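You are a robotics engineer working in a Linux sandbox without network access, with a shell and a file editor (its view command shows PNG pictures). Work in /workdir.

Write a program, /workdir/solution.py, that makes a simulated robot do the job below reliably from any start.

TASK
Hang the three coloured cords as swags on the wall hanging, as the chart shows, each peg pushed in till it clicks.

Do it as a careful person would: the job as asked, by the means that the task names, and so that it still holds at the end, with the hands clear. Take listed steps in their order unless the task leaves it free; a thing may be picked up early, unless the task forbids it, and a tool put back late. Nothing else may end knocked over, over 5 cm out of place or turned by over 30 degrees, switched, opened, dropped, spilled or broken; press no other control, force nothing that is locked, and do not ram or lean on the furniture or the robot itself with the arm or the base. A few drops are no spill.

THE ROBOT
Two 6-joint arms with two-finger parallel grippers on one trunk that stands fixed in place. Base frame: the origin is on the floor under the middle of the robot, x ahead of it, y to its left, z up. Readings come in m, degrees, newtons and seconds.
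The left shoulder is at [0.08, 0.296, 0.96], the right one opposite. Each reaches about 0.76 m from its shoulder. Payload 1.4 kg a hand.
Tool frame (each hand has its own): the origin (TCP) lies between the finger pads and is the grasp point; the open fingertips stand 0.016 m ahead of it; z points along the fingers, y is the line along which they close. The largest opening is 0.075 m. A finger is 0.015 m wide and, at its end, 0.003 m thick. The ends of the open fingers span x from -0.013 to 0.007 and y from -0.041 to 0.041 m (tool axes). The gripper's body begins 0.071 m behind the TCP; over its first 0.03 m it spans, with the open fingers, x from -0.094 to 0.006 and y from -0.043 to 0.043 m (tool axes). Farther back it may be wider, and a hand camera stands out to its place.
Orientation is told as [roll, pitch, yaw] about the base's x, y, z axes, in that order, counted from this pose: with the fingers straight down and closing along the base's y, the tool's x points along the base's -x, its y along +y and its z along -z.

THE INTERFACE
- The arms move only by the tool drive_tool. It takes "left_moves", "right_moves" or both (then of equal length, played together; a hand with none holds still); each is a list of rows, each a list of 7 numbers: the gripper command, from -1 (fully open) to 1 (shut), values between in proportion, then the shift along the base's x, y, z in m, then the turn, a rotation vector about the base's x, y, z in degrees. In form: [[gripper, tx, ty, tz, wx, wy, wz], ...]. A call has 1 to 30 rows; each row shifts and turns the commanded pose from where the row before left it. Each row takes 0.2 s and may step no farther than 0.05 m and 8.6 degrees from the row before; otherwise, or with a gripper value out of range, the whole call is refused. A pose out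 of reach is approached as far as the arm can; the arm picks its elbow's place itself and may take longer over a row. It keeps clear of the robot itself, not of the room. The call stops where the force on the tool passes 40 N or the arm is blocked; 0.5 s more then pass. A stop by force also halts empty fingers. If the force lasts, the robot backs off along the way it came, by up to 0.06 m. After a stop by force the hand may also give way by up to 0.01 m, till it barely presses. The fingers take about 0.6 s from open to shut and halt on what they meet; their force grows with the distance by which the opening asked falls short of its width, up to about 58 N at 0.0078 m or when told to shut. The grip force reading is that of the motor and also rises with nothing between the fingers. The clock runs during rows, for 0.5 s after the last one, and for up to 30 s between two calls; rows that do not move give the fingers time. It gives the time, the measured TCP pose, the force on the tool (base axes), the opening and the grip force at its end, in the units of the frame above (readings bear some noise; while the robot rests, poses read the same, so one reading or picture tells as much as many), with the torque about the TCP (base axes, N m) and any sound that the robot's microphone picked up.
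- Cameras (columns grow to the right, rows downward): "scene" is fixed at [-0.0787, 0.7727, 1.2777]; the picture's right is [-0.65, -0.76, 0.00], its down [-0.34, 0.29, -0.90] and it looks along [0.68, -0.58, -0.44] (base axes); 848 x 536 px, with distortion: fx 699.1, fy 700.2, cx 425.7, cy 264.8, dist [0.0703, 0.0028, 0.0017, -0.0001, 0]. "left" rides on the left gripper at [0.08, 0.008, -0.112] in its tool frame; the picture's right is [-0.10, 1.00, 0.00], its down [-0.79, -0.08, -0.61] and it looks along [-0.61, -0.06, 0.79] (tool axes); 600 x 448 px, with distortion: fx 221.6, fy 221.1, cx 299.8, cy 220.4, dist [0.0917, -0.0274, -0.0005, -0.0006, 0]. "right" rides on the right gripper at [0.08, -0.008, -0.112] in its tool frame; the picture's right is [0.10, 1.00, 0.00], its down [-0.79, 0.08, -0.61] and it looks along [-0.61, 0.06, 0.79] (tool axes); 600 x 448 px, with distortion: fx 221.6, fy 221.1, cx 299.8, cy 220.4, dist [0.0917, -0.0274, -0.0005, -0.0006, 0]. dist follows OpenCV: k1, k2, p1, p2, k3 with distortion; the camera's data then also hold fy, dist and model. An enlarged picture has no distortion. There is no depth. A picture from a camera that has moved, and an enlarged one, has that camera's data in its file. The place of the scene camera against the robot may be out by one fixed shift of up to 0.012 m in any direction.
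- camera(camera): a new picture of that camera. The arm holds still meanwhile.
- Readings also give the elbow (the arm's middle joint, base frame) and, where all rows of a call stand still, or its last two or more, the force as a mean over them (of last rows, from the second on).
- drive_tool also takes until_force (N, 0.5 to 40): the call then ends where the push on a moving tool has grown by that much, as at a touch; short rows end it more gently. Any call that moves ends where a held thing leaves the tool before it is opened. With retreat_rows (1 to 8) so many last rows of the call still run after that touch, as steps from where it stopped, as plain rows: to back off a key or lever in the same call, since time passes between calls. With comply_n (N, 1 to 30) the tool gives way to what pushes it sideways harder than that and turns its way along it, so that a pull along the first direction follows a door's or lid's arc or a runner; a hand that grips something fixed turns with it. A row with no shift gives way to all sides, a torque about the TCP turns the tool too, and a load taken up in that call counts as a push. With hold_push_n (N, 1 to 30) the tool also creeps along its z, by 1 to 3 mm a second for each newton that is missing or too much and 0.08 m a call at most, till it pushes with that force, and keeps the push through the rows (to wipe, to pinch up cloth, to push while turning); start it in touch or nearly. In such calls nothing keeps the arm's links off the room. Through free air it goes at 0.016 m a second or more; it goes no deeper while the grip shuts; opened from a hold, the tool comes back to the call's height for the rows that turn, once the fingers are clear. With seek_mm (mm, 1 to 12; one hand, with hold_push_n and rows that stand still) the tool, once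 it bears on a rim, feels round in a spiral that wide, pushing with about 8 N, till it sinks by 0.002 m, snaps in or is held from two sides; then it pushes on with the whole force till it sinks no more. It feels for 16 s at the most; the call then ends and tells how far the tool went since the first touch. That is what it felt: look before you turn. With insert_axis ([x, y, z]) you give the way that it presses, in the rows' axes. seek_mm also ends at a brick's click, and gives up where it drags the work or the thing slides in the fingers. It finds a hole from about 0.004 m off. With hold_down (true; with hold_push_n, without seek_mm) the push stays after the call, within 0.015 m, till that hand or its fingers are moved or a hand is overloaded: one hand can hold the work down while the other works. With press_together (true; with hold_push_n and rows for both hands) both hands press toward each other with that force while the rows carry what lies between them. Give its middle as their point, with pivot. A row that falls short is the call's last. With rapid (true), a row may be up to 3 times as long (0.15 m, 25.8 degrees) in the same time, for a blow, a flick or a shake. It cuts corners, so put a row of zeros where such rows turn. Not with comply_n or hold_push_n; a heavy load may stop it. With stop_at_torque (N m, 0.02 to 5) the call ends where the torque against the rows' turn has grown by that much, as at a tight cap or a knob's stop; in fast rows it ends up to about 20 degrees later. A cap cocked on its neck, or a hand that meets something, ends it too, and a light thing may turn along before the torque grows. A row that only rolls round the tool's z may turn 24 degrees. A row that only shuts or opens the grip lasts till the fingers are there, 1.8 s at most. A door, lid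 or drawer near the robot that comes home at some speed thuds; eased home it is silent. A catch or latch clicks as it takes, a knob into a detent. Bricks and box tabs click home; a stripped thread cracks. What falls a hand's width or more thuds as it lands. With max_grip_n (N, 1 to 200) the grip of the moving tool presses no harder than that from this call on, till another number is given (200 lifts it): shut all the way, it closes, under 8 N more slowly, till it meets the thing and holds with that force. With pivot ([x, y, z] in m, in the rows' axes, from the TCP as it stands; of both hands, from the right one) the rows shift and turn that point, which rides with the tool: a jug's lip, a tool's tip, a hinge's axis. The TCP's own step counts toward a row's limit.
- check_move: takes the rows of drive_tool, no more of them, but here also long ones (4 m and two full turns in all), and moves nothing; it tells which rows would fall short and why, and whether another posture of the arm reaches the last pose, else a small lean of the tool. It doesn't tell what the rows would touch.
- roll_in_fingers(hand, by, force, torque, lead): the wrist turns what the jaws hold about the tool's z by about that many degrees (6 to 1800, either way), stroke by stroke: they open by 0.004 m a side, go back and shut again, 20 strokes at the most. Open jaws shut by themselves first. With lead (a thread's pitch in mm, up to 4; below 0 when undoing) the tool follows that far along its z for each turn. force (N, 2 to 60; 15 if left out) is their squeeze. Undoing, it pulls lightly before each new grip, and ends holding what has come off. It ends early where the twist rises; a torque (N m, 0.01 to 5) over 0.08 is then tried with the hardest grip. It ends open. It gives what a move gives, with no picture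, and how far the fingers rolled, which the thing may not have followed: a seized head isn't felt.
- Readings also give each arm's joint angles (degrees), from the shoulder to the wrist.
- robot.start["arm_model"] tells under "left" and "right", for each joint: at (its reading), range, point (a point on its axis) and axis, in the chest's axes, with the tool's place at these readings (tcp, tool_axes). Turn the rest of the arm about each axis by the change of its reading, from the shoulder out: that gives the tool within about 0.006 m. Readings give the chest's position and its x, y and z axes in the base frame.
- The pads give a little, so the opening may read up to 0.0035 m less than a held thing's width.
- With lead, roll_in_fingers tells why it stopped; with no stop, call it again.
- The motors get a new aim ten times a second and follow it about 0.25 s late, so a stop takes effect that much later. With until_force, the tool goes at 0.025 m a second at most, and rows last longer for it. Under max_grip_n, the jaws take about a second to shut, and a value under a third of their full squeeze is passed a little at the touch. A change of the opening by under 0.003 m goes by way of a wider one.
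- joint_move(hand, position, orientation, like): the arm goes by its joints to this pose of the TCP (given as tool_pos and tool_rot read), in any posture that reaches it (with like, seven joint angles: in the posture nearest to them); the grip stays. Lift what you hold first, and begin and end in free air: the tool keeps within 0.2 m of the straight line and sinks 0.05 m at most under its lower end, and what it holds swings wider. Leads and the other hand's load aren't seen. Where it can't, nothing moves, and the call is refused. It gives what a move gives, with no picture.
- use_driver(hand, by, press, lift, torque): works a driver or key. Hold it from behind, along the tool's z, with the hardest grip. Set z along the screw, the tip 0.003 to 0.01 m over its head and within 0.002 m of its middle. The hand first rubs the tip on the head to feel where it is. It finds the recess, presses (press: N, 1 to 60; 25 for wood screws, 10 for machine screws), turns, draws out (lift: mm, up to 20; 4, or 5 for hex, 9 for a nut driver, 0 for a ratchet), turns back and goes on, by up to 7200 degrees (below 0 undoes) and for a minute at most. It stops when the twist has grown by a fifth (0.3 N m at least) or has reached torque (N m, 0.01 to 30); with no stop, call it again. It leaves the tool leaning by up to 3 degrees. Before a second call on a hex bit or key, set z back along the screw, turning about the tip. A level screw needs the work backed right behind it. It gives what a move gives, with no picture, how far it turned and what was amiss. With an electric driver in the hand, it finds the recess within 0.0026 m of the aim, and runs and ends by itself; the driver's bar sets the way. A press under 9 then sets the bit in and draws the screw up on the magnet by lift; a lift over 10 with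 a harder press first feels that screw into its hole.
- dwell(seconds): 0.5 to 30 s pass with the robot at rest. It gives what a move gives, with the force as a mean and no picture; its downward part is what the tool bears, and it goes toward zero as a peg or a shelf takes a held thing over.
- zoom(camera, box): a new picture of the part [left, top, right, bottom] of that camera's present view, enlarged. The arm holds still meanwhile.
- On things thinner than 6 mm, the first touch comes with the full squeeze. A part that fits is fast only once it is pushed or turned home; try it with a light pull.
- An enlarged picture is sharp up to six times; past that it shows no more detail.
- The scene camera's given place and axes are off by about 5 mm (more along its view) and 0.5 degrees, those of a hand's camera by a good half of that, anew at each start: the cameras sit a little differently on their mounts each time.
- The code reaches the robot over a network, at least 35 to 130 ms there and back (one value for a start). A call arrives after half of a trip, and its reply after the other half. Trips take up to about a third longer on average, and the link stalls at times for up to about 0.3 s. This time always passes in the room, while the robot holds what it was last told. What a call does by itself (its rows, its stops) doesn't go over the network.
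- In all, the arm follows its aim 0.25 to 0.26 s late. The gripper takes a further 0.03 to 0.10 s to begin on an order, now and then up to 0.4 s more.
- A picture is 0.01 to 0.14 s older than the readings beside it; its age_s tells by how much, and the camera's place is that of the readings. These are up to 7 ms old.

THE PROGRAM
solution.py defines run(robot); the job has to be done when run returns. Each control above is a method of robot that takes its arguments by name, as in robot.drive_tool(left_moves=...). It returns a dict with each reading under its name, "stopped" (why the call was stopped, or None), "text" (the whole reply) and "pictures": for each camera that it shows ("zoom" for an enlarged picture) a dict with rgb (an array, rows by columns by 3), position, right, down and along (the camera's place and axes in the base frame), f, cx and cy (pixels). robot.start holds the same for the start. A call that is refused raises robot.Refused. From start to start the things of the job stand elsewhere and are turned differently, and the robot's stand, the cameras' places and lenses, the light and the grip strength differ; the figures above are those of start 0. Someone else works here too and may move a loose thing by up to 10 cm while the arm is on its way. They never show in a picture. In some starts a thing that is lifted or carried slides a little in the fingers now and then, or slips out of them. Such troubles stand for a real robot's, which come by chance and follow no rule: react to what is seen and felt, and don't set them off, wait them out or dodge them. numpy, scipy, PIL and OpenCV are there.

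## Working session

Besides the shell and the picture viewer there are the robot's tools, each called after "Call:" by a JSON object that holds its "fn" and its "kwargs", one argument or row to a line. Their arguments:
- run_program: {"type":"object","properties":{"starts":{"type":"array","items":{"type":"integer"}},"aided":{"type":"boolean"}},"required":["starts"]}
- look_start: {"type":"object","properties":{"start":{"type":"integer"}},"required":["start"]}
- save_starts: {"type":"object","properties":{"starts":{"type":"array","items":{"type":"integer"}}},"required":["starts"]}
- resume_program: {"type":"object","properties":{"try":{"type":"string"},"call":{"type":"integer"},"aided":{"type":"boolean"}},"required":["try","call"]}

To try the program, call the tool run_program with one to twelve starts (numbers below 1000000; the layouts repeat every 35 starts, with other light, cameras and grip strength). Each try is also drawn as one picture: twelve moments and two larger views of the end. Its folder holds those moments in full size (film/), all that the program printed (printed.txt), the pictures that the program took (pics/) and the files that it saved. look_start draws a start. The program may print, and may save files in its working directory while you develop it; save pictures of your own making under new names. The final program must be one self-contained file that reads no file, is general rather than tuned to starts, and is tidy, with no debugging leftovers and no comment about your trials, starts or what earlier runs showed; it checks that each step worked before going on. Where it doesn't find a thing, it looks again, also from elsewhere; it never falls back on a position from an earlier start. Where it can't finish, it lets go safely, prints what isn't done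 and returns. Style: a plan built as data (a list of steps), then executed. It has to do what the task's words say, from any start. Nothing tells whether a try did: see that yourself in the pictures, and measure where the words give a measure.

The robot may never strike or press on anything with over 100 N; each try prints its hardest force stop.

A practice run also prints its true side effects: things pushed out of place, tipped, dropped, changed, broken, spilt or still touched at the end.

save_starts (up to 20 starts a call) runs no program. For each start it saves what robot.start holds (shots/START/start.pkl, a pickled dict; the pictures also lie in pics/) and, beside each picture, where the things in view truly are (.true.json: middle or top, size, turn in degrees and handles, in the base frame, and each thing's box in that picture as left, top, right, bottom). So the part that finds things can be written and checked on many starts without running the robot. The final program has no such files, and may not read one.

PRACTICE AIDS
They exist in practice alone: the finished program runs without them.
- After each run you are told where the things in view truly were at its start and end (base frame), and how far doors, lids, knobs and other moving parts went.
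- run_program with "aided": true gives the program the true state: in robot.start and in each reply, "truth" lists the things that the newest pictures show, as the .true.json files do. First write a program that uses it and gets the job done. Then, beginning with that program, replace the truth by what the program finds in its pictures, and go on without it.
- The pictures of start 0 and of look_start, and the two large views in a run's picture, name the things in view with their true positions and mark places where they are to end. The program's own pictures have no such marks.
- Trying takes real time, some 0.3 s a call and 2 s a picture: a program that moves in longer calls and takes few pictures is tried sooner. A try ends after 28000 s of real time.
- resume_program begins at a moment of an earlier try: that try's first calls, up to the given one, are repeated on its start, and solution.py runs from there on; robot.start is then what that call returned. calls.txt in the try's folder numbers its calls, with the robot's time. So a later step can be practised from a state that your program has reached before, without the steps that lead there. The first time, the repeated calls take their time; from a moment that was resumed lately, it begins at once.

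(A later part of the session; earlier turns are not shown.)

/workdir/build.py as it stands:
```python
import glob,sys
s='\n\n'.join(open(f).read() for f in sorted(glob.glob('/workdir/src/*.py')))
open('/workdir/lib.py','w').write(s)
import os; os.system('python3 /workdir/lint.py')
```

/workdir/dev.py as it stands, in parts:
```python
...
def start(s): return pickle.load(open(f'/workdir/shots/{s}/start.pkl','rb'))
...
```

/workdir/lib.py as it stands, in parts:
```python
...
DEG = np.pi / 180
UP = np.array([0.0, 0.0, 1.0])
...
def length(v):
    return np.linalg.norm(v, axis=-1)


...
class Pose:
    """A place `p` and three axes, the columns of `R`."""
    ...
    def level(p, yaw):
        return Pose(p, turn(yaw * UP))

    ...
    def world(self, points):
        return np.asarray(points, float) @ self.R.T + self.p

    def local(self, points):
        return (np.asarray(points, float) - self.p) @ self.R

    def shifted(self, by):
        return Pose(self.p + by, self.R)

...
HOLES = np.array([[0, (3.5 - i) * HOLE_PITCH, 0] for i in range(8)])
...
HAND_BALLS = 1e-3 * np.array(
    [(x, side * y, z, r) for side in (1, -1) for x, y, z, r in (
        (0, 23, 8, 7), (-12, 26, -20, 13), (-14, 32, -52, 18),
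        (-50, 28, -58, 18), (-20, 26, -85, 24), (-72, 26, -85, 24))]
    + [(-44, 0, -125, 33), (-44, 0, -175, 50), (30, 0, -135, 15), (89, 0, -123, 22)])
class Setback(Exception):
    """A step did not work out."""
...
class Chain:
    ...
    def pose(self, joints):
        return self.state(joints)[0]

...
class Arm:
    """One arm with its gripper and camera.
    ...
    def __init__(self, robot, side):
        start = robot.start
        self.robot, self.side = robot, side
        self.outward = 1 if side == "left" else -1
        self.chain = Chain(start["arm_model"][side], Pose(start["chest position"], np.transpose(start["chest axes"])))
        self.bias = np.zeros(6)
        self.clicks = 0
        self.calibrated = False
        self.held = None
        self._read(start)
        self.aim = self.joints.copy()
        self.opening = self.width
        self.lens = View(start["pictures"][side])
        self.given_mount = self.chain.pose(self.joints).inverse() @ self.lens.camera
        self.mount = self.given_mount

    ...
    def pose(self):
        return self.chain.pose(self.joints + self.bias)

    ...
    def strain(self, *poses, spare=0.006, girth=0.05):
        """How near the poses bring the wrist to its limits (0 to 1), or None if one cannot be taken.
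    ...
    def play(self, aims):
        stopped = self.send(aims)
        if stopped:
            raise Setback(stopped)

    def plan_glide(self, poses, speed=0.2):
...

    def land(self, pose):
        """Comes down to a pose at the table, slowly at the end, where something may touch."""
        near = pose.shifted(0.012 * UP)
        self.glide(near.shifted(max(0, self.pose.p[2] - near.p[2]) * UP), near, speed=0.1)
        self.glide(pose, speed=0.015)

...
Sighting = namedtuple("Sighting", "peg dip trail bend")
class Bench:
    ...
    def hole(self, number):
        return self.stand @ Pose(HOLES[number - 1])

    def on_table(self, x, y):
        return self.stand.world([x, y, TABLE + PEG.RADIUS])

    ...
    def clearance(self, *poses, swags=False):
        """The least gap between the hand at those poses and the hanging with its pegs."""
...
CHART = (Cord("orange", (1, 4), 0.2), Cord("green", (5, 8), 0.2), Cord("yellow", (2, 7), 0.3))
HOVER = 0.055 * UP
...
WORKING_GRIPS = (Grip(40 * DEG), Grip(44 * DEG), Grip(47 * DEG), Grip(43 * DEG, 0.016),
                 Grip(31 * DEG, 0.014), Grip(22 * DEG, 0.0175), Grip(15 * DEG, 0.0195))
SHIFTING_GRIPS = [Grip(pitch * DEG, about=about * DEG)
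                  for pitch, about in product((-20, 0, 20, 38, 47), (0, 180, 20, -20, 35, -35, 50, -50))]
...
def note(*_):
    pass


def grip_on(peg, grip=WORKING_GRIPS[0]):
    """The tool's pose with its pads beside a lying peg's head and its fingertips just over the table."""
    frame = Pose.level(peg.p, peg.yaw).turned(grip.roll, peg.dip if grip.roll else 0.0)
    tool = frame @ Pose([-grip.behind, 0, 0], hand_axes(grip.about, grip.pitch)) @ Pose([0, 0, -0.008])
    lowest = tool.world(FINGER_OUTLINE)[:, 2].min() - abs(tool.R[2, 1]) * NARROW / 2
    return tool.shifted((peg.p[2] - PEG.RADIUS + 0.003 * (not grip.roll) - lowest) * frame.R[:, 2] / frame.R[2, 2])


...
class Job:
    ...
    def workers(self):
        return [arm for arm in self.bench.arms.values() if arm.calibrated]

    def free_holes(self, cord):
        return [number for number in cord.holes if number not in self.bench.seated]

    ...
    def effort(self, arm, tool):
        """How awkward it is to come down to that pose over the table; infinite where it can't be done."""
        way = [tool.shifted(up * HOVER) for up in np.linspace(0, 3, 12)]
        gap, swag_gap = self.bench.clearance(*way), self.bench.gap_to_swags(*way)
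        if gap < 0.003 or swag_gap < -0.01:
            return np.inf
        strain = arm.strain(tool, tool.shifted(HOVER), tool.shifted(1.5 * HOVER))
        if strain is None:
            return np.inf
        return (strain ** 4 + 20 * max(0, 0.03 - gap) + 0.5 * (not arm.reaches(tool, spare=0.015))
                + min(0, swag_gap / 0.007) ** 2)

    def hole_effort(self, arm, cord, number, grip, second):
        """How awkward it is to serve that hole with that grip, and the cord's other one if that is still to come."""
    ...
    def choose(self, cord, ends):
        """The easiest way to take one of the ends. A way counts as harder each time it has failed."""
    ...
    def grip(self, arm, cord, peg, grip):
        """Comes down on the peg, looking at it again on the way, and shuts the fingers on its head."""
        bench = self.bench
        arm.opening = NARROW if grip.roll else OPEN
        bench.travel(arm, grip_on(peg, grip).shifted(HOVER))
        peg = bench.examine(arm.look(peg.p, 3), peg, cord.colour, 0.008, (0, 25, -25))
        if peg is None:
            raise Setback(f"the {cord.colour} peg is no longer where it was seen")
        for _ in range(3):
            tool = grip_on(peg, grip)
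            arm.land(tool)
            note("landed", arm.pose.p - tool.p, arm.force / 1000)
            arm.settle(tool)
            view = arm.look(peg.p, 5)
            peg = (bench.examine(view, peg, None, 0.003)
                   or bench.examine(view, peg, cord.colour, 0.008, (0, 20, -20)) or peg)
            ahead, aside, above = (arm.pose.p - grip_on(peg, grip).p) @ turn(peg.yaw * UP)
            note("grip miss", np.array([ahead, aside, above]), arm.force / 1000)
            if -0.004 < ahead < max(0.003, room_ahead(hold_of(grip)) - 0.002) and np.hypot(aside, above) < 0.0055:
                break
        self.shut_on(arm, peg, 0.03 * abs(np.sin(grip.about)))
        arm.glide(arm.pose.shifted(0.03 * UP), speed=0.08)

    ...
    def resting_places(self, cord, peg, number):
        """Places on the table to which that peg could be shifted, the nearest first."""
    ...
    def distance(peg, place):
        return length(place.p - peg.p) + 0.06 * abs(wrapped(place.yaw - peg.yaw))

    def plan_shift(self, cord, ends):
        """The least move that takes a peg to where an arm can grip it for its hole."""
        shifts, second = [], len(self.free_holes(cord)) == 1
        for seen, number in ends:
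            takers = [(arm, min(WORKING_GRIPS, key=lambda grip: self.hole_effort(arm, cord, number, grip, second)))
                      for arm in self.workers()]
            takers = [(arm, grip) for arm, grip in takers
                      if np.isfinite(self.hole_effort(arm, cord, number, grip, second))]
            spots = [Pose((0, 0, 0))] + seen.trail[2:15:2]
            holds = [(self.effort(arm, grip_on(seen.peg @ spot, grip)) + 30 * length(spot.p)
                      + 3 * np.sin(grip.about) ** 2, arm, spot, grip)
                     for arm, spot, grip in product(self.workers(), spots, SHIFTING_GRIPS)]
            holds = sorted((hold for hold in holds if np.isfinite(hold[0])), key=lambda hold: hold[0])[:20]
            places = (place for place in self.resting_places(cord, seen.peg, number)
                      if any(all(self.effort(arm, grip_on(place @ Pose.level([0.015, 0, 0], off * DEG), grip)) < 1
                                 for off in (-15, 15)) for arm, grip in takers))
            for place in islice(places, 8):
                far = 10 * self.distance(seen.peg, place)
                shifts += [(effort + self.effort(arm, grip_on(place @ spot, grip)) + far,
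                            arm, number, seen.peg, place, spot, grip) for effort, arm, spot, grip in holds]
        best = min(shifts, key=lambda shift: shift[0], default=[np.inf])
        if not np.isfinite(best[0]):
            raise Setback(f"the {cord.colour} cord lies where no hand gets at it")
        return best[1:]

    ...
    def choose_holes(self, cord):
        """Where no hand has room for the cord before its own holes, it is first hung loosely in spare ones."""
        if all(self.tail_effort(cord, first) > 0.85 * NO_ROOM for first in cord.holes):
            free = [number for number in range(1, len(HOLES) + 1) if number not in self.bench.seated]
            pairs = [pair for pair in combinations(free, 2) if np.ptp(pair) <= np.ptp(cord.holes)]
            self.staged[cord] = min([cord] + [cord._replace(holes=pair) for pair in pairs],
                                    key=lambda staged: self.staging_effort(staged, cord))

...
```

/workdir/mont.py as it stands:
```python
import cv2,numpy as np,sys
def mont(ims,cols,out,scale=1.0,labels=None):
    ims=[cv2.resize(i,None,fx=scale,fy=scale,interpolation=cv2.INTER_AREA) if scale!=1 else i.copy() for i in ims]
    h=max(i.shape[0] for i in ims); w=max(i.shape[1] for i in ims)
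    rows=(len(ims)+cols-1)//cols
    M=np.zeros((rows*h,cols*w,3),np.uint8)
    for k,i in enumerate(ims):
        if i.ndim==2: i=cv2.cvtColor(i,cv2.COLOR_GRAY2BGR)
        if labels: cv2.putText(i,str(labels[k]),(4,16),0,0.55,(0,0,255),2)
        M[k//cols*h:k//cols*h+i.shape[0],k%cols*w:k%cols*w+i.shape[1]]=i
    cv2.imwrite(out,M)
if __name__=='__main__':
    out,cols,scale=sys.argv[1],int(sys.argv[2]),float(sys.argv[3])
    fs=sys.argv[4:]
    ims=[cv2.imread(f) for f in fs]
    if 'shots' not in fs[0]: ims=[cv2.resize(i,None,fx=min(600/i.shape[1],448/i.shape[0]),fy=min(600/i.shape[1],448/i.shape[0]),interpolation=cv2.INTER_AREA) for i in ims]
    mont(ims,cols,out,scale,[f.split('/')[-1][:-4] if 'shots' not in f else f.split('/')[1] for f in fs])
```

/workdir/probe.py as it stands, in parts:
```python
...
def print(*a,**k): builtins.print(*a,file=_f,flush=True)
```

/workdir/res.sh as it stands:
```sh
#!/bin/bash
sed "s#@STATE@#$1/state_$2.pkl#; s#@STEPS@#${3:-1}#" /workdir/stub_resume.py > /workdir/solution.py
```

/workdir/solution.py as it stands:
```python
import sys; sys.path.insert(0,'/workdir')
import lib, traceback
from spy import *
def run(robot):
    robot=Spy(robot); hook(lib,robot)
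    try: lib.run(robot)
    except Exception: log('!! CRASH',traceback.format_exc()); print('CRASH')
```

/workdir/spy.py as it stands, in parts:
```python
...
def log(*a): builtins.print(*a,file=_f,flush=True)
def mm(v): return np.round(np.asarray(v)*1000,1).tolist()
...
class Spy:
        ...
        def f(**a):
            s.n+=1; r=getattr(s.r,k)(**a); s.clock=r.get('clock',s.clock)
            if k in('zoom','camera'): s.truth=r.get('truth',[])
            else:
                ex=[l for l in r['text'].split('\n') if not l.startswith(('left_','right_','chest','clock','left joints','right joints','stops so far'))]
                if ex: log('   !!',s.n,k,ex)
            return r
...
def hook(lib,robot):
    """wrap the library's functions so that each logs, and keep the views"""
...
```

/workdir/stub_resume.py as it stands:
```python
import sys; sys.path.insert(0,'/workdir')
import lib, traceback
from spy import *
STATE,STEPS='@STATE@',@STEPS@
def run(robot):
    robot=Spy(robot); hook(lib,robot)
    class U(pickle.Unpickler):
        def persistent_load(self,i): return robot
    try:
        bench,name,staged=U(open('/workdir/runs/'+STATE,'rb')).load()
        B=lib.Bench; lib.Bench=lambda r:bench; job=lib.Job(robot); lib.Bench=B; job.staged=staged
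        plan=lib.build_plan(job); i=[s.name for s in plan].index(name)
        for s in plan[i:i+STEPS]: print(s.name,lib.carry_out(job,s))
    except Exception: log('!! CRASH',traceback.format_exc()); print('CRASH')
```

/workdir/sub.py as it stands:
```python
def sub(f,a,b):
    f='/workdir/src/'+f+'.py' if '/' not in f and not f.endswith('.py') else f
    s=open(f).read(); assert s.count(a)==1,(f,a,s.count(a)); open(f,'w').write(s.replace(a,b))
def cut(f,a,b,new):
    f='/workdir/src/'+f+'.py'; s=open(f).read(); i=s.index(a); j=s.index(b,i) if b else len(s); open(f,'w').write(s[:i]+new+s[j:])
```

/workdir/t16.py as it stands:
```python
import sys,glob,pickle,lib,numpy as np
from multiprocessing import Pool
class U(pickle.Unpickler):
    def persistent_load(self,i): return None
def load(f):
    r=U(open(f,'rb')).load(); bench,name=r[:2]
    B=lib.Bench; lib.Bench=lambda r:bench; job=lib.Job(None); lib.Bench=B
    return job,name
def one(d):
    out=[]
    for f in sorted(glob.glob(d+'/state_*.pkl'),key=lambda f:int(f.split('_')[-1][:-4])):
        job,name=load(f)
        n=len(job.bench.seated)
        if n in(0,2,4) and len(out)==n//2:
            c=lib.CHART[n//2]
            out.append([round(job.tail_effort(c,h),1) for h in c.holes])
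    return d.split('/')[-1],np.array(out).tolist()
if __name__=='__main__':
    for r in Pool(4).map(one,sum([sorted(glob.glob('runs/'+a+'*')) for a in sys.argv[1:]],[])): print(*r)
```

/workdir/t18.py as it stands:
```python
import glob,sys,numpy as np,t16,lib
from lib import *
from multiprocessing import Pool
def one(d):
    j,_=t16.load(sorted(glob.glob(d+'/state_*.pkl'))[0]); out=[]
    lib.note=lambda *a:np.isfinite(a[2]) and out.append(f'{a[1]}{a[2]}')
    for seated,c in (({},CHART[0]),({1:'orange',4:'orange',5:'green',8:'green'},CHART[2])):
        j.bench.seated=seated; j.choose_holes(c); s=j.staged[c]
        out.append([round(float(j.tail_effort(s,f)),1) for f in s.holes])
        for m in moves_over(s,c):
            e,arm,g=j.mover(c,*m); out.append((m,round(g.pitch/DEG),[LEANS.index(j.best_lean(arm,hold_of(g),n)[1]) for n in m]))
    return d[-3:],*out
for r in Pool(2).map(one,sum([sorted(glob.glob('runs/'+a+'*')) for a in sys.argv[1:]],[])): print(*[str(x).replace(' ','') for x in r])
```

```bash
cd /workdir && sed -n '/===== hang the second end of the orange/,$p' runs/038_start45/log.txt | grep -v likely | head -20 | cut -c1-330; for d in runs/03[3578]*; do echo $d $(sed -n '/===== hang the second end of the orange/,$p' $d/log.txt | grep -m1 way| cut -c12-); done
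```

```text
===== hang the second end of the orange cord 60
63 peg ([243.4, 378.7, 731.9], [88.5, 0.3]) moved [-0.3, -0.1, 3.4] [0.5, -0.3, -7.5] q 0.79 orange
   63 108s way 1.56 left 3 [-69.4, 39.6, -91.1] 88 15
65 peg ([244.1, 381.8, 730.0], [88.7, 0.1]) moved [3.1, -0.6, -1.9] [0.9, -0.1, 0.2] q 0.77 orange
   !! 66 drive_tool ['stopped in row 4 (left hand): the force on the tool passed its limit at 40 N (the readings are from after the stop); the commanded pose is now the measured one']
   !! PRINT 66 hang the second end of the orange cord: stopped in row 4 (left hand): the force on the tool passed its limit at 40 N (the readings are from after the stop); the commanded pose is now the measured one
69 peg ([243.5, 377.3, 731.5], [88.0, 0.1]) moved [0.6, -0.4, 2.9] [0.5, -0.2, -8.0] q 0.77 orange
   69 118s way 2.54 left 3 [-70.4, 38.5, -91.6] 88 15
71 peg ([245.0, 381.1, 730.1], [88.3, 0.1]) moved [3.8, -1.4, -1.4] [0.9, -0.1, 0.3] q 0.76 orange
   !! 72 drive_tool ['stopped in row 5 (left hand): the force on the tool passed its limit at 54 N (the readings are from after the stop); the commanded pose is now the measured one']
   !! PRINT 72 hang the second end of the orange cord: stopped in row 5 (left hand): the force on the tool passed its limit at 54 N (the readings are from after the stop); the commanded pose is now the measured one
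75 peg ([244.3, 377.1, 731.7], [88.1, 0.3]) moved [-0.1, -0.2, 3.2] [0.5, -0.3, -7.9] q 0.77 orange
   75 128s way 3.55 left 3 [-69.9, 37.8, -91.3] 88 15
77 peg ([244.8, 381.2, 730.1], [88.4, 0.3]) moved [4.1, -0.4, -1.6] [0.9, -0.3, 0.3] q 0.81 orange
   !! 78 drive_tool ['stopped in row 4 (left hand): the force on the tool passed its limit at 40 N (the readings are from after the stop); the commanded pose is now the measured one']
   !! PRINT 78 hang the second end of the orange cord: stopped in row 4 (left hand): the force on the tool passed its limit at 40 N (the readings are from after the stop); the commanded pose is now the measured one
81 peg ([243.8, 376.9, 731.4], [88.1, 0.1]) moved [-0.2, 0.1, 2.9] [0.6, -0.1, -7.9] q 0.73 orange
   81 138s way 4.54 left 3 [-70.4, 38.0, -91.6] 88 15
83 peg ([244.7, 381.7, 730.0], [88.6, 0.1]) moved [4.8, -0.8, -1.4] [1.0, -0.1, 0.5] q 0.78 orange
   !! 84 drive_tool ['stopped in row 5 (left hand): the force on the tool passed its limit at 46 N (the readings are from after the stop); the commanded pose is now the measured one']
runs/033_start10 way 1.42 left 3 [-80.7, 26.1, -91.1] 93 15
runs/033_start45 way 1.43 left 3 [-80.1, 36.4, -91.5] 96 15
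runs/033_start80 way 1.48 left 3 [-78.9, 45.1, -90.2] 100 15
runs/035_start710 way 1.36 left 3 [-94.3, 15.9, -91.8] 98 15
runs/035_start780 way 1.37 left 3 [-82.5, 33.0, -90.4] 94 15
runs/035_start815 way 1.38 left 3 [-81.0, 29.3, -91.6] 91 15
runs/035_start850 way 1.29 left 3 [-91.7, 18.3, -91.3] 95 15
runs/035_start885 way 1.28 left 3 [-93.6, 18.4, -90.9] 96 15
runs/035_start920 way 1.32 left 3 [-94.4, 18.6, -90.8] 95 15
runs/037_start45 way 1.35 left 3 [-84.3, 32.5, -91.3] 94 15
runs/037_start710 way 1.36 left 3 [-82.4, 29.0, -91.2] 91 15
runs/037_start955 way 1.51 left 3 [-72.4, 33.2, -90.4] 88 15
runs/037_start990 way 1.54 left 3 [-74.1, 40.7, -91.8] 97 15
runs/038_start45 way 1.56 left 3 [-69.4, 39.6, -91.1] 88 15
runs/038_start710 way 1.47 left 3 [-76.4, 31.8, -91.5] 91 15
runs/038_start955 way 1.35 left 3 [-84.9, 30.4, -90.3] 95 15
runs/038_start990 way 1.28 left 3 [-89.7, 22.0, -91.8] 94 15
```

```bash
cd /workdir && cat > t19.py <<'EOF'
import glob,sys,numpy as np,t16
from lib import *
np.set_printoptions(precision=0,suppress=True,linewidth=200)
j,_=t16.load('runs/038_start45/state_60.pkl'); b=j.bench; arm=b.arms['left']
peg=Pose.level([.2441,.3818,.730],88.7*DEG); print(b.stand.local(peg.p)*1e3,b.seated)
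for g in WORKING_GRIPS[-3:]:
    T=grip_on(peg,g)
    print(round(g.pitch/DEG),j.effort(arm,T),j.hole_effort(arm,j.staged[CHART[0]],3,g,True),[round(1000*b.clearance(T.shifted(u*UP))) for u in (0,0.012,0.03,0.055)])
print(np.c_[b.stand.local(T.shifted(0.012*UP).world(HAND_BALLS[:,:3])),HAND_BALLS[:,3]].T*1e3)
EOF
python3 t19.py; ls runs/038_start45/film; python3 mont.py v/a.png 2 0.8 runs/038_start45/views/06[25].png
```

```text
[-67.  41. -93.] {6: 'orange'}
31 0.34771809509796814 inf [25, 25, 31, 35]
22 0.48118980152358903 inf [14, 14, 20, 28]
15 0.6034535967734506 1.0061922047301346 [6, 6, 10, 22]
[[ -97.  -96. -105.  -78. -102.  -67.  -65.  -59.  -60.  -39.  -66.  -30.  -75.  -84. -128. -166.]
 [  44.   49.   49.   69.   43.   78.   11.   12.    3.   30.    6.   41.   33.   24.  -19.  -57.]
 [ -78.  -48.  -17.   -2.   17.   30.  -78.  -48.  -17.   -2.   17.   30.   61.  110.   52.   25.]
 [   7.   13.   18.   18.   24.   24.    7.   13.   18.   18.   24.   24.   33.   50.   15.   22.]]
00_0s.png
01_60s.png
02_102s.png
03_133s.png
04_195s.png
05_271s.png
06_392s.png
07_549s.png
08_752s.png
09_880s.png
10_1032s.png
11_1159s.png
```

View /workdir/v/a.png

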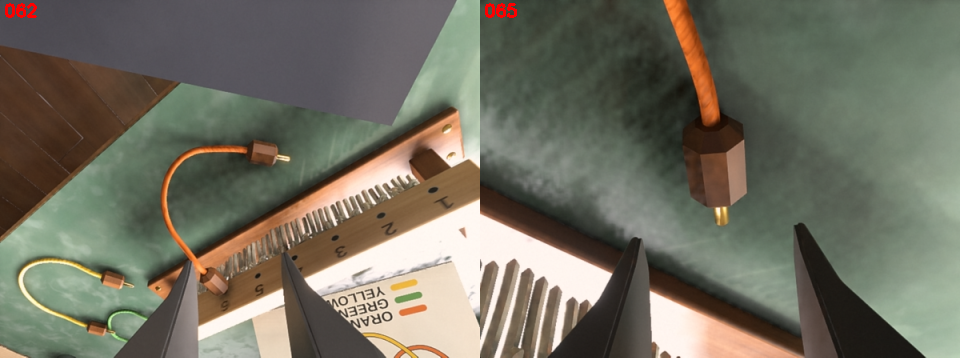

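```bash
cd /workdir && cat > /tmp/p.py <<'EOF'
import sys; sys.path.insert(0,'/workdir')
from sub import *
sub('g_arm','(-20, 26, -85, 24), (-72, 26, -85, 24))]','(-20, 26, -85, 24), (-72, 26, -85, 24), (-86, 35, -79, 13))]')
sub('g_arm','''        self.clicks = 0
''','''        self.clicks = self.bumps = 0
''')
sub('g_arm','''        if stopped:
            raise Setback(stopped)''','''        if stopped:
            self.bumps += "force" in stopped
            raise Setback(stopped)''')
sub('g_arm','def land(self, pose):','def land(self, pose, speed=0.1):')
sub('g_arm','* UP), near, speed=0.1)','* UP), near, speed=speed)')
sub('i_job','if gap < 0.003 or swag_gap < -0.01:','if gap < 0.003 + 0.005 * min(arm.bumps, 2) or swag_gap < -0.01:')
sub('i_job','''            arm.land(tool)
            note("landed"''','''            arm.land(tool, 0.1 if bench.clearance(tool) > 0.012 else 0.025)
            note("landed"''')
sub('i_job','''            free = [number for number in range(1, len(HOLES) + 1) if number not in self.bench.seated]
''','''            taken = [*self.bench.seated, *(number for other in CHART if other != cord for number in other.holes)]
            free = [number for number in range(1, len(HOLES) + 1) if number not in taken]
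''')
EOF
python3 /tmp/p.py; python3 build.py; cat > t19.py <<'EOF'
import glob,sys,numpy as np,t16
from lib import *
np.set_printoptions(precision=0,suppress=True,linewidth=200)
j,_=t16.load('runs/038_start45/state_60.pkl'); b=j.bench; arm=b.arms['left']; c=j.staged[CHART[0]]
for x,y,yaw in ((-69.4,39.6,88),(-72.4,33,88),(-74,41,97),(-76,32,91),(-81,29,91),(-94,18,95)):
    peg=Pose.level(b.on_table(x/1e3,y/1e3),yaw*DEG); T=grip_on(peg,WORKING_GRIPS[-1])
    ends=[(Sighting(peg,0,[],-1),3)]; e=j.choose(c,ends); s=''
    if not np.isfinite(e[0]):
        try:
            a,n,p,place,spot,g=j.plan_shift(c,ends); s=a.side,b.stand.local(place.p)*1e3,round(place.yaw/DEG),round(g.pitch/DEG),round(g.about/DEG), round(1e3*b.clearance(grip_on(place,WORKING_GRIPS[-1])))
        except Setback as t: s=t
    print(x,round(1000*b.clearance(T),1),round(e[0],2),s)
EOF
python3 t19.py; grep -h -A6 "===== hang the second end of the \(orange\|green\)" runs/034_start7[23]*/log.txt | grep way | awk '{print $7,$10,$11}' | tr '\n' ';'; python3 t18.py 038 | cut -c1-150
```

```text
[-94.9, -61 40;[-75.6, 46 40;[-105.2, -72 40;[-82.0, 55 40;[-79.2, -48 40;[-78.6, 56 40;[-95.6, -60 40;[-81.9, 54 40;[-79.2, -54 40;[-67.8, 52 40;[-90.1, -56 40;[-92.6, 54 40;[-86.5, -56 40;[-71.2, 49 40;[-88.4, -60 40;[-66.6, 51 40;[-106.5, -66 40;[-86.9, 55 40;[-81.7, -58 40;[-95.9, 54 40;Traceback (most recent call last):
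  File "/workdir/t19.py", line 7, in <module>
    ends=[(Sighting(peg,0,[],-1),3)]; e=j.choose(c,ends); s=''
                                        ~~~~~~~~^^^^^^^^
  File "/workdir/lib.py", line 1280, in choose
    ways.append((effort + self.effort(arm, grip_on(peg, grip)), arm, number, peg, grip))
                          ~~~~~~~~~~~^^^^^^^^^^^^^^^^^^^^^^^^^
  File "/workdir/lib.py", line 1224, in effort
    if gap < 0.003 + 0.005 * min(arm.bumps, 2) or swag_gap < -0.01:
                                 ^^^^^^^^^
AttributeError: 'Arm' object has no attribute 'bumps'
multiprocessing.pool.RemoteTraceback: 
"""
Traceback (most recent call last):
  File "/workdir/t18.py", line 8, in one
    j.bench.seated=seated; j.choose_holes(c); s=j.staged[c]
                           ~~~~~~~~~~~~~~^^^
  File "/workdir/lib.py", line 1632, in choose_holes
    if all(self.tail_effort(cord, first) > 0.85 * NO_ROOM for first in cord.holes):
       ~~~^^^^^^^^^^^^^^^^^^^^^^^^^^^^^^^^^^^^^^^^^^^^^^^^^^^^^^^^^^^^^^^^^^^^^^^^
  File "/workdir/lib.py", line 1632, in <genexpr>
    if all(self.tail_effort(cord, first) > 0.85 * NO_ROOM for first in cord.holes):
           ~~~~~~~~~~~~~~~~^^^^^^^^^^^^^
  File "/workdir/lib.py", line 1247, in tail_effort
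    min(NO_ROOM, *(self.effort(arm, grip_on(Pose.level(tail.p, tail.yaw + off * DEG), grip))
    ~~~^^^^^^^^^^^^^^^^^^^^^^^^^^^^^^^^^^^^^^^^^^^^^^^^^^^^^^^^^^^^^^^^^^^^^^^^^^^^^^^^^^^^^
  File "/workdir/lib.py", line 1247, in <genexpr>
    min(NO_ROOM, *(self.effort(arm, grip_on(Pose.level(tail.p, tail.yaw + off * DEG), grip))
                   ~~~~~~~~~~~^^^^^^^^^^^^^^^^^^^^^^^^^^^^^^^^^^^^^^^^^^^^^^^^^^^^^^^^^^^^^^
  File "/workdir/lib.py", line 1224, in effort
    if gap < 0.003 + 0.005 * min(arm.bumps, 2) or swag_gap < -0.01:
                                 ^^^^^^^^^
AttributeError: 'Arm' object has no attribute 'bumps'
"""

The above exception was the direct cause of the following exception:

Traceback (most recent call last):
  File "/workdir/t18.py", line 13, in <module>
    for r in Pool(2).map(one,sum([sorted(glob.glob('runs/'+a+'*')) for a in sys.argv[1:]],[])): print(*[str(x).replace(' ','') for x in r])
             ~~~~~~~~~~~^^^^^^^^^^^^^^^^^^^^^^^^^^^^^^^^^^^^^^^^^^^^^^^^^^^^^^^^^^^^^^^^^^^^^^
AttributeError: 'Arm' object has no attribute 'bumps'
```

```bash
cd /workdir && sed -i 's/^class U(pickle.Unpickler):/lib.Arm.bumps=0\nclass U(pickle.Unpickler):/' t16.py && sed -i 's/^STATE,STEPS/lib.Arm.bumps=0\nSTATE,STEPS/' stub_resume.py && python3 t19.py 2>&1 | tail -7; python3 t18.py 038 2>&1 | tail -4 | cut -c1-150
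```

```text
-69.4 2.5 inf the orange cord lies where no hand gets at it
-72.4 5.5 inf the orange cord lies where no hand gets at it
-74 8.3 inf the orange cord lies where no hand gets at it
-76 9.4 inf the orange cord lies where no hand gets at it
-81 14.4 inf the orange cord lies where no hand gets at it
-94 27.9 inf the orange cord lies where no hand gets at it
t45 (3,6)11.48 [4.0,2.3] ((6,4),15,[0,0]) ((3,1),15,[1,0]) (6,7)3.76 [0.3,3.4] ((6,2),15,[0,1])
710 (3,6)11.48 [4.0,2.3] ((6,4),15,[0,0]) ((3,1),15,[1,0]) (6,7)3.75 [0.3,3.4] ((6,2),15,[0,1])
955 (3,6)10.84 [4.0,2.3] ((6,4),15,[0,0]) ((3,1),15,[1,2]) (6,7)3.76 [0.3,3.4] ((6,2),15,[0,1])
990 (3,6)11.47 [4.0,2.3] ((6,4),15,[0,0]) ((3,1),15,[1,0]) (6,7)3.75 [0.3,3.4] ((6,2),15,[0,1])
```

```bash
cd /workdir && cat >> t19.py <<'EOF'
print(c,j.free_holes(c),j.effort(arm,T),j.hole_effort(arm,c,3,WORKING_GRIPS[-1],True),arm.strain(T),arm.strain(T.shifted(HOVER)),arm.strain(T.shifted(1.5*HOVER)),b.clearance(*[T.shifted(u*HOVER) for u in np.linspace(0,3,12)]))
EOF
python3 t19.py 2>&1 | tail -1; grep -n "def effort" -A 12 lib.py
```

```text
Cord(colour='orange', holes=(1, 4), length=0.2) [1, 4] 0.34111036832190234 1.0061922047301346 0.7400747823442053 0.7400810505732963 0.7400807328128391 0.027944339390673794
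1220:    def effort(self, arm, tool):
1221-        """How awkward it is to come down to that pose over the table; infinite where it can't be done."""
1222-        way = [tool.shifted(up * HOVER) for up in np.linspace(0, 3, 12)]
1223-        gap, swag_gap = self.bench.clearance(*way), self.bench.gap_to_swags(*way)
1224-        if gap < 0.003 + 0.005 * min(arm.bumps, 2) or swag_gap < -0.01:
1225-            return np.inf
1226-        strain = arm.strain(tool, tool.shifted(HOVER), tool.shifted(1.5 * HOVER))
1227-        if strain is None:
1228-            return np.inf
1229-        return (strain ** 4 + 20 * max(0, 0.03 - gap) + 0.5 * (not arm.reaches(tool, spare=0.015))
1230-                + min(0, swag_gap / 0.007) ** 2)
1231-
1232-    def hole_effort(self, arm, cord, number, grip, second):
```

```bash
cd /workdir && sed -i '$d' t19.py && sed -i 's/c=j.staged\[CHART\[0\]\]/c=CHART[0]._replace(holes=(3,6))/' t19.py && python3 t19.py 2>&1 | tail -7
```

```text
-69.4 2.5 inf the orange cord lies where no hand gets at it
-72.4 5.5 1.64 
-74 8.3 1.65 
-76 9.4 1.59 
-81 14.4 1.51 
-94 27.9 1.35 
```

```bash
cd /workdir && cat > /tmp/p.py <<'EOF'
import sys; sys.path.insert(0,'/workdir')
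from sub import *
cut('i_job','    def plan_shift(self','        best = min(shifts','''    def handy_places(self, cord, peg, number):
        """Resting places from which an arm can take the peg to its hole, each with a cost.

        Those come first where that still holds if the peg lands some way off.
        """
        second = len(self.free_holes(cord)) == 1
        takers = [(arm, min(WORKING_GRIPS, key=lambda grip: self.hole_effort(arm, cord, number, grip, second)))
                  for arm in self.workers()]
        takers = [(arm, grip) for arm, grip in takers if np.isfinite(self.hole_effort(arm, cord, number, grip, second))]
        for slack, place in product((1, 0.3), self.resting_places(cord, peg, number)):
            landings = [place @ Pose.level([0.015 * slack, 0, 0], off * slack * DEG) for off in (-15, 15)]
            if any(all(self.effort(arm, grip_on(landing, grip)) < 1 for landing in landings) for arm, grip in takers):
                yield place, 10 * self.distance(peg, place) + 3 * (1 - slack)

    def plan_shift(self, cord, ends):
        """The least move that takes a peg to where an arm can grip it for its hole."""
        shifts = []
        for seen, number in ends:
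            spots = [Pose((0, 0, 0))] + seen.trail[2:15:2]
            holds = [(self.effort(arm, grip_on(seen.peg @ spot, grip)) + 30 * length(spot.p)
                      + 3 * np.sin(grip.about) ** 2, arm, spot, grip)
                     for arm, spot, grip in product(self.workers(), spots, SHIFTING_GRIPS)]
            holds = sorted((hold for hold in holds if np.isfinite(hold[0])), key=lambda hold: hold[0])[:20]
            for place, cost in islice(self.handy_places(cord, seen.peg, number), 8):
                shifts += [(effort + self.effort(arm, grip_on(place @ spot, grip)) + cost,
                            arm, number, seen.peg, place, spot, grip) for effort, arm, spot, grip in holds]
''')
EOF
python3 /tmp/p.py; python3 build.py; sed -i 's/((-69.4,39.6,88),.*:$/((-69.4,39.6,88),(-62,40,85),(-66,25,75),(-110,10,110),(-80,50,115)):/' t19.py; python3 t19.py 2>&1 | tail -7; ./res.sh 038_start45 60 2
```

```text
-69.4 2.5 inf ('left', array([-92.,  19., -95.]), 89, -20, 180, 25)
-62 -4.9 inf ('left', array([-92.,  19., -95.]), 89, -20, 180, 25)
-66 -0.2 inf ('left', array([-92.,  19., -95.]), 89, -20, 180, 25)
-110 36.5 1.7 
-80 20.5 inf ('left', array([-92.,  19., -95.]), 89, -20, 180, 25)
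```

Call:
{"fn": "resume_program", "kwargs": {
  "try": "038_start45",
  "call": 60
}}

```text
start 45: the program ran to its end; ended at 283 s after 130 calls; force stops 0; side effects: none; picture: runs/039_start45/film.png
truly, at the start (base frame, m): orange swag cord middle [0.124, 0.624, 0.725]; orange cord peg middle [0.094, 0.7, 0.73], turned -9.0 degrees; orange cord peg middle [0.177, 0.687, 0.73], turned -9.0 degrees; green swag cord middle [0.595, 0.215, 0.725]; green cord peg middle [0.569, 0.291, 0.73], turned -12.0 degrees; green cord peg middle [0.651, 0.273, 0.73], turned -12.0 degrees; yellow swag cord middle [0.512, 0.109, 0.724]; yellow cord peg middle [0.472, 0.213, 0.73], turned -17.0 degrees; yellow cord peg middle [0.602, 0.173, 0.73], turned -17.0 degrees; swag chart middle [0.508, 0.611, 0.822], turned -57.0 degrees; brown kit mailer left front ear middle [0.735, -0.136, 0.721], turned to -0.0 degrees (shut 90.0, open 0.0)
truly, at the end (base frame, m): orange swag cord middle [0.21, 0.417, 0.814]; orange cord peg middle [0.207, 0.51, 0.825], turned -44.0 degrees; orange cord peg middle [0.3, 0.416, 0.825], turned -45.0 degrees; green swag cord middle [0.595, 0.215, 0.725]; green cord peg middle [0.569, 0.291, 0.73], turned -12.0 degrees; green cord peg middle [0.651, 0.273, 0.73], turned -12.0 degrees; yellow swag cord middle [0.512, 0.109, 0.724]; yellow cord peg middle [0.472, 0.213, 0.73], turned -17.0 degrees; yellow cord peg middle [0.602, 0.173, 0.73], turned -17.0 degrees; swag chart middle [0.508, 0.611, 0.822], turned -57.0 degrees
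truly, parts that move: brown kit mailer left front ear turns from 90 (shut) to 0 (open) degrees: -0 at the start, -0 to -0 on the way, -0 at the end
hang the second end of the orange cord True
finish the orange cord True
```

```bash
cd /workdir && cat > stub_fault.py <<'EOF'
import sys; sys.path.insert(0,'/workdir')
import lib, traceback, inspect
from spy import *
def run(robot):
    robot=Spy(robot); hook(lib,robot)
    rng=np.random.default_rng(int(np.asarray(robot.start['pictures']['left']['rgb']).sum()))
    # one slip for each cord: which of its four carrying moves, and how far along
    due={c.colour:(int(rng.integers(4)),rng.uniform(0.15,0.95)) for c in lib.CHART}; count={c.colour:0 for c in lib.CHART}
    send=lib.Arm.send
    def faulty(arm,aims,**k):
        fr=[f for f in inspect.stack(0)[:6] if f.function in('carry_cord','carry_end')]
        if fr:
            c=fr[0].frame.f_back.f_locals['cord'].colour; n=count[c]; count[c]+=1
            if n==due[c][0]:
                send(arm,aims[:max(1,int(len(aims)*due[c][1]))]); arm.opening=0.03; send(arm,[arm.aim]*3); arm.opening=0; send(arm,[arm.aim])
                log('   !! SLIP',robot.n,c,n,round(due[c][1],2),mm(fr[0].frame.f_locals['self'].bench.stand.local(arm.pose.p)),arm.width)
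                return f'slip {n} {due[c][1]:.2f}'
        return send(arm,aims,**k)
    lib.Arm.send=faulty
    try: lib.run(robot)
    except Exception: log('!! CRASH',traceback.format_exc()); print('CRASH')
EOF
cp stub_fault.py solution.py
```

```text
(no output)
```

Call:
{"fn": "run_program", "kwargs": {
  "starts": [731,732,733,734],
  "aided": true
}}

```text
start 731: the program ran to its end; ended at 738 s after 459 calls; force stops 0; side effects: none; picture: runs/040_start731/film.png
truly, at the start (base frame, m): orange swag cord middle [0.405, 0.405, 0.725]; orange cord peg middle [0.477, 0.444, 0.73], turned -92.0 degrees; orange cord peg middle [0.474, 0.36, 0.73], turned -92.0 degrees; green swag cord middle [0.574, -0.07, 0.725]; green cord peg middle [0.652, -0.045, 0.73], turned -104.0 degrees; green cord peg middle [0.632, -0.127, 0.73], turned -104.0 degrees; yellow swag cord middle [0.409, -0.123, 0.724]; yellow cord peg middle [0.442, -0.017, 0.73], turned -55.0 degrees; yellow cord peg middle [0.52, -0.128, 0.73], turned -55.0 degrees; brown kit mailer left front ear middle [0.423, -0.466, 0.721], turned to -0.0 degrees (shut 90.0, open 0.0); brown kit mailer left inner wall middle [0.505, -0.393, 0.721], turned to 0.0 degrees (shut 90.0, open 0.0); brown kit mailer left wall top middle [0.505, -0.425, 0.721], turned to 0.0 degrees (shut 90.0, open 0.0); brown kit mailer left outer wall middle [0.505, -0.457, 0.721], turned to -0.0 degrees (shut 90.0, open 0.0); brown kit mailer front wall middle [0.422, -0.58, 0.721], turned to 0.0 degrees (shut 90.0, open 0.0); brown kit mailer middle [0.505, -0.58, 0.721], turned -90.0 degrees; bead tin middle [0.585, -0.31, 0.73], turned -90.0 degrees
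truly, at the end (base frame, m): orange swag cord middle [0.445, 0.297, 0.809]; orange cord peg middle [0.507, 0.364, 0.825], turned -90.0 degrees; orange cord peg middle [0.507, 0.232, 0.825], turned -91.0 degrees; green swag cord middle [0.449, 0.122, 0.803]; green cord peg middle [0.507, 0.056, 0.825], turned -90.0 degrees; yellow swag cord middle [0.43, 0.227, 0.8]; yellow cord peg middle [0.507, 0.32, 0.825], turned -90.0 degrees; yellow cord peg middle [0.489, 0.121, 0.738], turned -100.0 degrees; brown kit mailer left front ear middle [0.423, -0.466, 0.721], turned to -0.0 degrees (shut 90.0, open 0.0); brown kit mailer front wall middle [0.422, -0.58, 0.721], turned to 0.0 degrees (shut 90.0, open 0.0); brown kit mailer left outer wall middle [0.505, -0.457, 0.721], turned to -0.0 degrees (shut 90.0, open 0.0); brown kit mailer left wall top middle [0.505, -0.425, 0.721], turned to 0.0 degrees (shut 90.0, open 0.0); brown kit mailer left inner wall middle [0.505, -0.393, 0.721], turned to 0.0 degrees (shut 90.0, open 0.0); brown kit mailer middle [0.505, -0.58, 0.721], turned -90.0 degrees; brown kit mailer right front ear middle [0.423, -0.694, 0.721], turned to -0.0 degrees (shut 90.0, open 0.0); brown kit mailer left back ear middle [0.587, -0.466, 0.721], turned to 0.0 degrees (shut 90.0, open 0.0)
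truly, parts that move: brown kit mailer left front ear turns from 90 (shut) to 0 (open) degrees: -0 at the start, -0 to -0 on the way, -0 at the end; brown kit mailer left inner wall turns from 90 (shut) to 0 (open) degrees: 0 at the start, 0 to 0 on the way, 0 at the end; brown kit mailer left wall top turns from 90 (shut) to 0 (open) degrees: 0 at the start, 0 to 0 on the way, 0 at the end; brown kit mailer left outer wall turns from 90 (shut) to 0 (open) degrees: -0 at the start, -0 to -0 on the way, -0 at the end; brown kit mailer front wall turns from 90 (shut) to 0 (open) degrees: 0 at the start, 0 to 0 on the way, 0 at the end; brown kit mailer right front ear turns from 90 (shut) to 0 (open) degrees: -0 at the start, -0 to -0 on the way, -0 at the end; brown kit mailer left back ear turns from 90 (shut) to 0 (open) degrees: 0 at the start, 0 to 0 on the way, 0 at the end
hang the first end of the orange cord: slip 0 0.53
hang the first end of the green cord: slip 1 0.61
hang the second end of the yellow cord: slip 3 0.93
hang the second end of the yellow cord: the fingers did not get the yellow cord
hang the second end of the yellow cord: no loose yellow peg is to be seen
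hang the second end of the yellow cord: no loose yellow peg is to be seen
finish the yellow cord: no loose yellow peg is to be seen
finish the yellow cord: the yellow peg is no longer where it was seen
finish the yellow cord: no loose yellow peg is to be seen
finish the yellow cord: no loose yellow peg is to be seen
check the swags: the yellow peg is no longer where it was seen
check the swags: the yellow peg is no longer where it was seen
Not done: the yellow peg is not in hole 7

start 732: the program ran to its end; ended at 1024 s after 672 calls; force stops 0; side effects: none; picture: runs/040_start732/film.png
truly, at the start (base frame, m): orange swag cord middle [0.336, 0.423, 0.725]; orange cord peg middle [0.417, 0.433, 0.73], turned -114.0 degrees; orange cord peg middle [0.383, 0.356, 0.73], turned -114.0 degrees; green swag cord middle [0.525, -0.234, 0.725]; green cord peg middle [0.601, -0.204, 0.73], turned -99.0 degrees; green cord peg middle [0.587, -0.287, 0.73], turned -99.0 degrees; yellow swag cord middle [0.334, -0.252, 0.724]; yellow cord peg middle [0.374, -0.148, 0.73], turned -59.0 degrees; yellow cord peg middle [0.444, -0.265, 0.73], turned -59.0 degrees; brown kit mailer left front ear middle [0.373, -0.616, 0.721], turned to -0.0 degrees (shut 90.0, open 0.0); brown kit mailer left inner wall middle [0.455, -0.543, 0.721], turned to 0.0 degrees (shut 90.0, open 0.0); brown kit mailer left wall top middle [0.455, -0.575, 0.721], turned to 0.0 degrees (shut 90.0, open 0.0); brown kit mailer left outer wall middle [0.455, -0.607, 0.721], turned to -0.0 degrees (shut 90.0, open 0.0); bead tin middle [0.535, -0.46, 0.73], turned -90.0 degrees; brown kit mailer front wall middle [0.372, -0.73, 0.721], turned to 0.0 degrees (shut 90.0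, open 0.0); brown kit mailer middle [0.455, -0.73, 0.721], turned -90.0 degrees
truly, at the end (base frame, m): orange swag cord middle [0.395, 0.151, 0.814]; orange cord peg middle [0.457, 0.214, 0.825], turned 90.0 degrees; orange cord peg middle [0.457, 0.082, 0.825], turned -69.0 degrees; green swag cord middle [0.394, -0.026, 0.812]; green cord peg middle [0.457, 0.038, 0.825], turned -90.0 degrees; green cord peg middle [0.457, -0.094, 0.825], turned -90.0 degrees; yellow swag cord middle [0.371, 0.105, 0.816]; yellow cord peg middle [0.457, 0.17, 0.825], turned -89.0 degrees; yellow cord peg middle [0.391, 0.004, 0.799], turned 52.0 degrees; brown kit mailer left front ear middle [0.373, -0.616, 0.721], turned to -0.0 degrees (shut 90.0, open 0.0); brown kit mailer left inner wall middle [0.455, -0.543, 0.721], turned to 0.0 degrees (shut 90.0, open 0.0); brown kit mailer left wall top middle [0.455, -0.575, 0.721], turned to 0.0 degrees (shut 90.0, open 0.0); brown kit mailer left outer wall middle [0.455, -0.607, 0.721], turned to -0.0 degrees (shut 90.0, open 0.0); bead tin middle [0.535, -0.46, 0.73], turned -90.0 degrees; brown kit mailer front wall middle [0.372, -0.73, 0.721], turned to 0.0 degrees (shut 90.0, open 0.0); brown kit mailer left back ear middle [0.537, -0.616, 0.721], turned to 0.0 degrees (shut 90.0, open 0.0)
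truly, parts that move: brown kit mailer left front ear turns from 90 (shut) to 0 (open) degrees: -0 at the start, -0 to -0 on the way, -0 at the end; brown kit mailer left inner wall turns from 90 (shut) to 0 (open) degrees: 0 at the start, 0 to 0 on the way, 0 at the end; brown kit mailer left wall top turns from 90 (shut) to 0 (open) degrees: 0 at the start, 0 to 0 on the way, 0 at the end; brown kit mailer left outer wall turns from 90 (shut) to 0 (open) degrees: -0 at the start, -0 to -0 on the way, -0 at the end; brown kit mailer front wall turns from 90 (shut) to 0 (open) degrees: 0 at the start, 0 to 0 on the way, 0 at the end; brown kit mailer left back ear turns from 90 (shut) to 0 (open) degrees: 0 at the start, 0 to 0 on the way, 0 at the end; brown kit mailer left lid wing turns from 90 (shut) to 0 (open) degrees: 0 at the start, 0 to 0 on the way, 0 at the end
hang the first end of the orange cord: slip 1 0.69
hang the second end of the orange cord: the peg does not show between the fingers
hang the first end of the green cord: slip 2 0.73
hang the first end of the yellow cord: slip 2 0.94
hang the first end of the yellow cord: the right arm finds no way past [0.4  0.03 1.11]
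hang the second end of the yellow cord: no loose yellow peg is to be seen
hang the second end of the yellow cord: no loose yellow peg is to be seen
hang the second end of the yellow cord: no loose yellow peg is to be seen
hang the second end of the yellow cord: no loose yellow peg is to be seen
finish the yellow cord: no loose yellow peg is to be seen
finish the yellow cord: no loose yellow peg is to be seen
finish the yellow cord: no loose yellow peg is to be seen
finish the yellow cord: no loose yellow peg is to be seen
check the swags: no loose yellow peg is to be seen
check the swags: no loose yellow peg is to be seen
Not done: the yellow peg is not in hole 7

start 733: the program ran to its end; ended at 570 s after 385 calls; force stops 0; side effects: none; picture: runs/040_start733/film.png
truly, at the start (base frame, m): orange swag cord middle [0.51, 0.218, 0.725]; orange cord peg middle [0.57, 0.273, 0.73], turned -77.0 degrees; orange cord peg middle [0.589, 0.191, 0.73], turned -79.0 degrees; green swag cord middle [0.665, -0.327, 0.725]; green cord peg middle [0.721, -0.268, 0.73], turned -74.0 degrees; green cord peg middle [0.744, -0.348, 0.73], turned -74.0 degrees; yellow swag cord middle [0.483, -0.291, 0.73]; yellow cord peg middle [0.566, -0.206, 0.73], turned -88.0 degrees; yellow cord peg middle [0.57, -0.342, 0.73], turned -88.0 degrees; brown kit mailer left front ear middle [0.373, -0.716, 0.721], turned to -0.0 degrees (shut 90.0, open 0.0); brown kit mailer left inner wall middle [0.455, -0.643, 0.721], turned to 0.0 degrees (shut 90.0, open 0.0); brown kit mailer left wall top middle [0.455, -0.675, 0.721], turned to 0.0 degrees (shut 90.0, open 0.0); bead tin middle [0.535, -0.56, 0.73], turned -90.0 degrees; brown kit mailer left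 outer wall middle [0.455, -0.707, 0.721], turned to -0.0 degrees (shut 90.0, open 0.0)
truly, at the end (base frame, m): orange swag cord middle [0.394, 0.041, 0.826]; orange cord peg middle [0.457, 0.114, 0.825], turned -90.0 degrees; orange cord peg middle [0.457, -0.018, 0.825], turned -91.0 degrees; green swag cord middle [0.395, -0.129, 0.809]; green cord peg middle [0.457, -0.062, 0.825], turned -90.0 degrees; green cord peg middle [0.457, -0.194, 0.825], turned -90.0 degrees; yellow swag cord middle [0.39, -0.044, 0.814]; yellow cord peg middle [0.457, 0.07, 0.825], turned -91.0 degrees; yellow cord peg middle [0.457, -0.15, 0.825], turned -90.0 degrees; brown kit mailer left inner wall middle [0.455, -0.643, 0.721], turned to 0.0 degrees (shut 90.0, open 0.0); bead tin middle [0.535, -0.56, 0.73], turned -90.0 degrees; brown kit mailer left front ear middle [0.373, -0.716, 0.721], turned to -0.0 degrees (shut 90.0, open 0.0); brown kit mailer left wall top middle [0.455, -0.675, 0.721], turned to 0.0 degrees (shut 90.0, open 0.0); brown kit mailer left outer wall middle [0.455, -0.707, 0.721], turned to -0.0 degrees (shut 90.0, open 0.0)
truly, parts that move: brown kit mailer left front ear turns from 90 (shut) to 0 (open) degrees: -0 at the start, -0 to -0 on the way, -0 at the end; brown kit mailer left inner wall turns from 90 (shut) to 0 (open) degrees: 0 at the start, 0 to 0 on the way, 0 at the end; brown kit mailer left wall top turns from 90 (shut) to 0 (open) degrees: 0 at the start, 0 to 0 on the way, 0 at the end; brown kit mailer left outer wall turns from 90 (shut) to 0 (open) degrees: -0 at the start, -0 to -0 on the way, -0 at the end; brown kit mailer left back ear turns from 90 (shut) to 0 (open) degrees: 0 at the start, 0 to 0 on the way, 0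 at the end
hang the first end of the orange cord: slip 2 0.84
hang the first end of the green cord: slip 0 0.88
hang the first end of the green cord: the right arm cannot reach [ 0.65 -0.24  0.89]
hang the second end of the yellow cord: slip 3 0.37
All three swags hang, and every peg has clicked.

start 734: the program ran to its end; ended at 584 s after 382 calls; force stops 0; side effects: none; picture: runs/040_start734/film.png
truly, at the start (base frame, m): orange swag cord middle [0.484, 0.399, 0.725]; orange cord peg middle [0.565, 0.413, 0.73], turned -111.0 degrees; orange cord peg middle [0.535, 0.335, 0.73], turned -111.0 degrees; green swag cord middle [0.679, -0.202, 0.725]; green cord peg middle [0.729, -0.137, 0.73], turned -69.0 degrees; green cord peg middle [0.76, -0.216, 0.73], turned -69.0 degrees; yellow swag cord middle [0.318, -0.246, 0.724]; yellow cord peg middle [0.398, -0.168, 0.73], turned -83.0 degrees; yellow cord peg middle [0.414, -0.303, 0.73], turned -83.0 degrees
truly, at the end (base frame, m): orange swag cord middle [0.394, 0.148, 0.82]; orange cord peg middle [0.457, 0.214, 0.825], turned 90.0 degrees; orange cord peg middle [0.457, 0.082, 0.825], turned -84.0 degrees; green swag cord middle [0.394, -0.028, 0.817]; green cord peg middle [0.457, -0.094, 0.825], turned 90.0 degrees; green cord peg middle [0.457, 0.038, 0.825], turned 90.0 degrees; yellow swag cord middle [0.384, 0.062, 0.815]; yellow cord peg middle [0.457, 0.17, 0.825], turned -90.0 degrees; yellow cord peg middle [0.457, -0.05, 0.825], turned -90.0 degrees; brown kit mailer left front ear middle [0.373, -0.616, 0.721], turned to -0.0 degrees (shut 90.0, open 0.0); brown kit mailer left inner wall middle [0.455, -0.543, 0.721], turned to 0.0 degrees (shut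 90.0, open 0.0); brown kit mailer left wall top middle [0.455, -0.575, 0.721], turned to 0.0 degrees (shut 90.0, open 0.0); brown kit mailer left outer wall middle [0.455, -0.607, 0.721], turned to -0.0 degrees (shut 90.0, open 0.0); bead tin middle [0.535, -0.46, 0.73], turned -90.0 degrees; brown kit mailer front wall middle [0.372, -0.73, 0.721], turned to 0.0 degrees (shut 90.0, open 0.0); brown kit mailer left back ear middle [0.537, -0.616, 0.721], turned to 0.0 degrees (shut 90.0, open 0.0)
truly, parts that move: brown kit mailer left front ear turns from 90 (shut) to 0 (open) degrees: -0 at the start, -0 to -0 on the way, -0 at the end; brown kit mailer left inner wall turns from 90 (shut) to 0 (open) degrees: 0 at the start, 0 to 0 on the way, 0 at the end; brown kit mailer left wall top turns from 90 (shut) to 0 (open) degrees: 0 at the start, 0 to 0 on the way, 0 at the end; brown kit mailer left outer wall turns from 90 (shut) to 0 (open) degrees: -0 at the start, -0 to -0 on the way, -0 at the end; brown kit mailer front wall turns from 90 (shut) to 0 (open) degrees: 0 at the start, 0 to 0 on the way, 0 at the end; brown kit mailer left back ear turns from 90 (shut) to 0 (open) degrees: 0 at the start, 0 to 0 on the way, 0 at the end; brown kit mailer left lid wing turns from 90 (shut) to 0 (open) degrees: 0 at the start, 0 to 0 on the way, 0 at the end
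hang the first end of the orange cord: slip 1 0.82
hang the second end of the orange cord: the peg does not show between the fingers
hang the first end of the green cord: slip 1 0.43
hang the first end of the yellow cord: slip 0 0.36
All three swags hang, and every peg has clicked.
```

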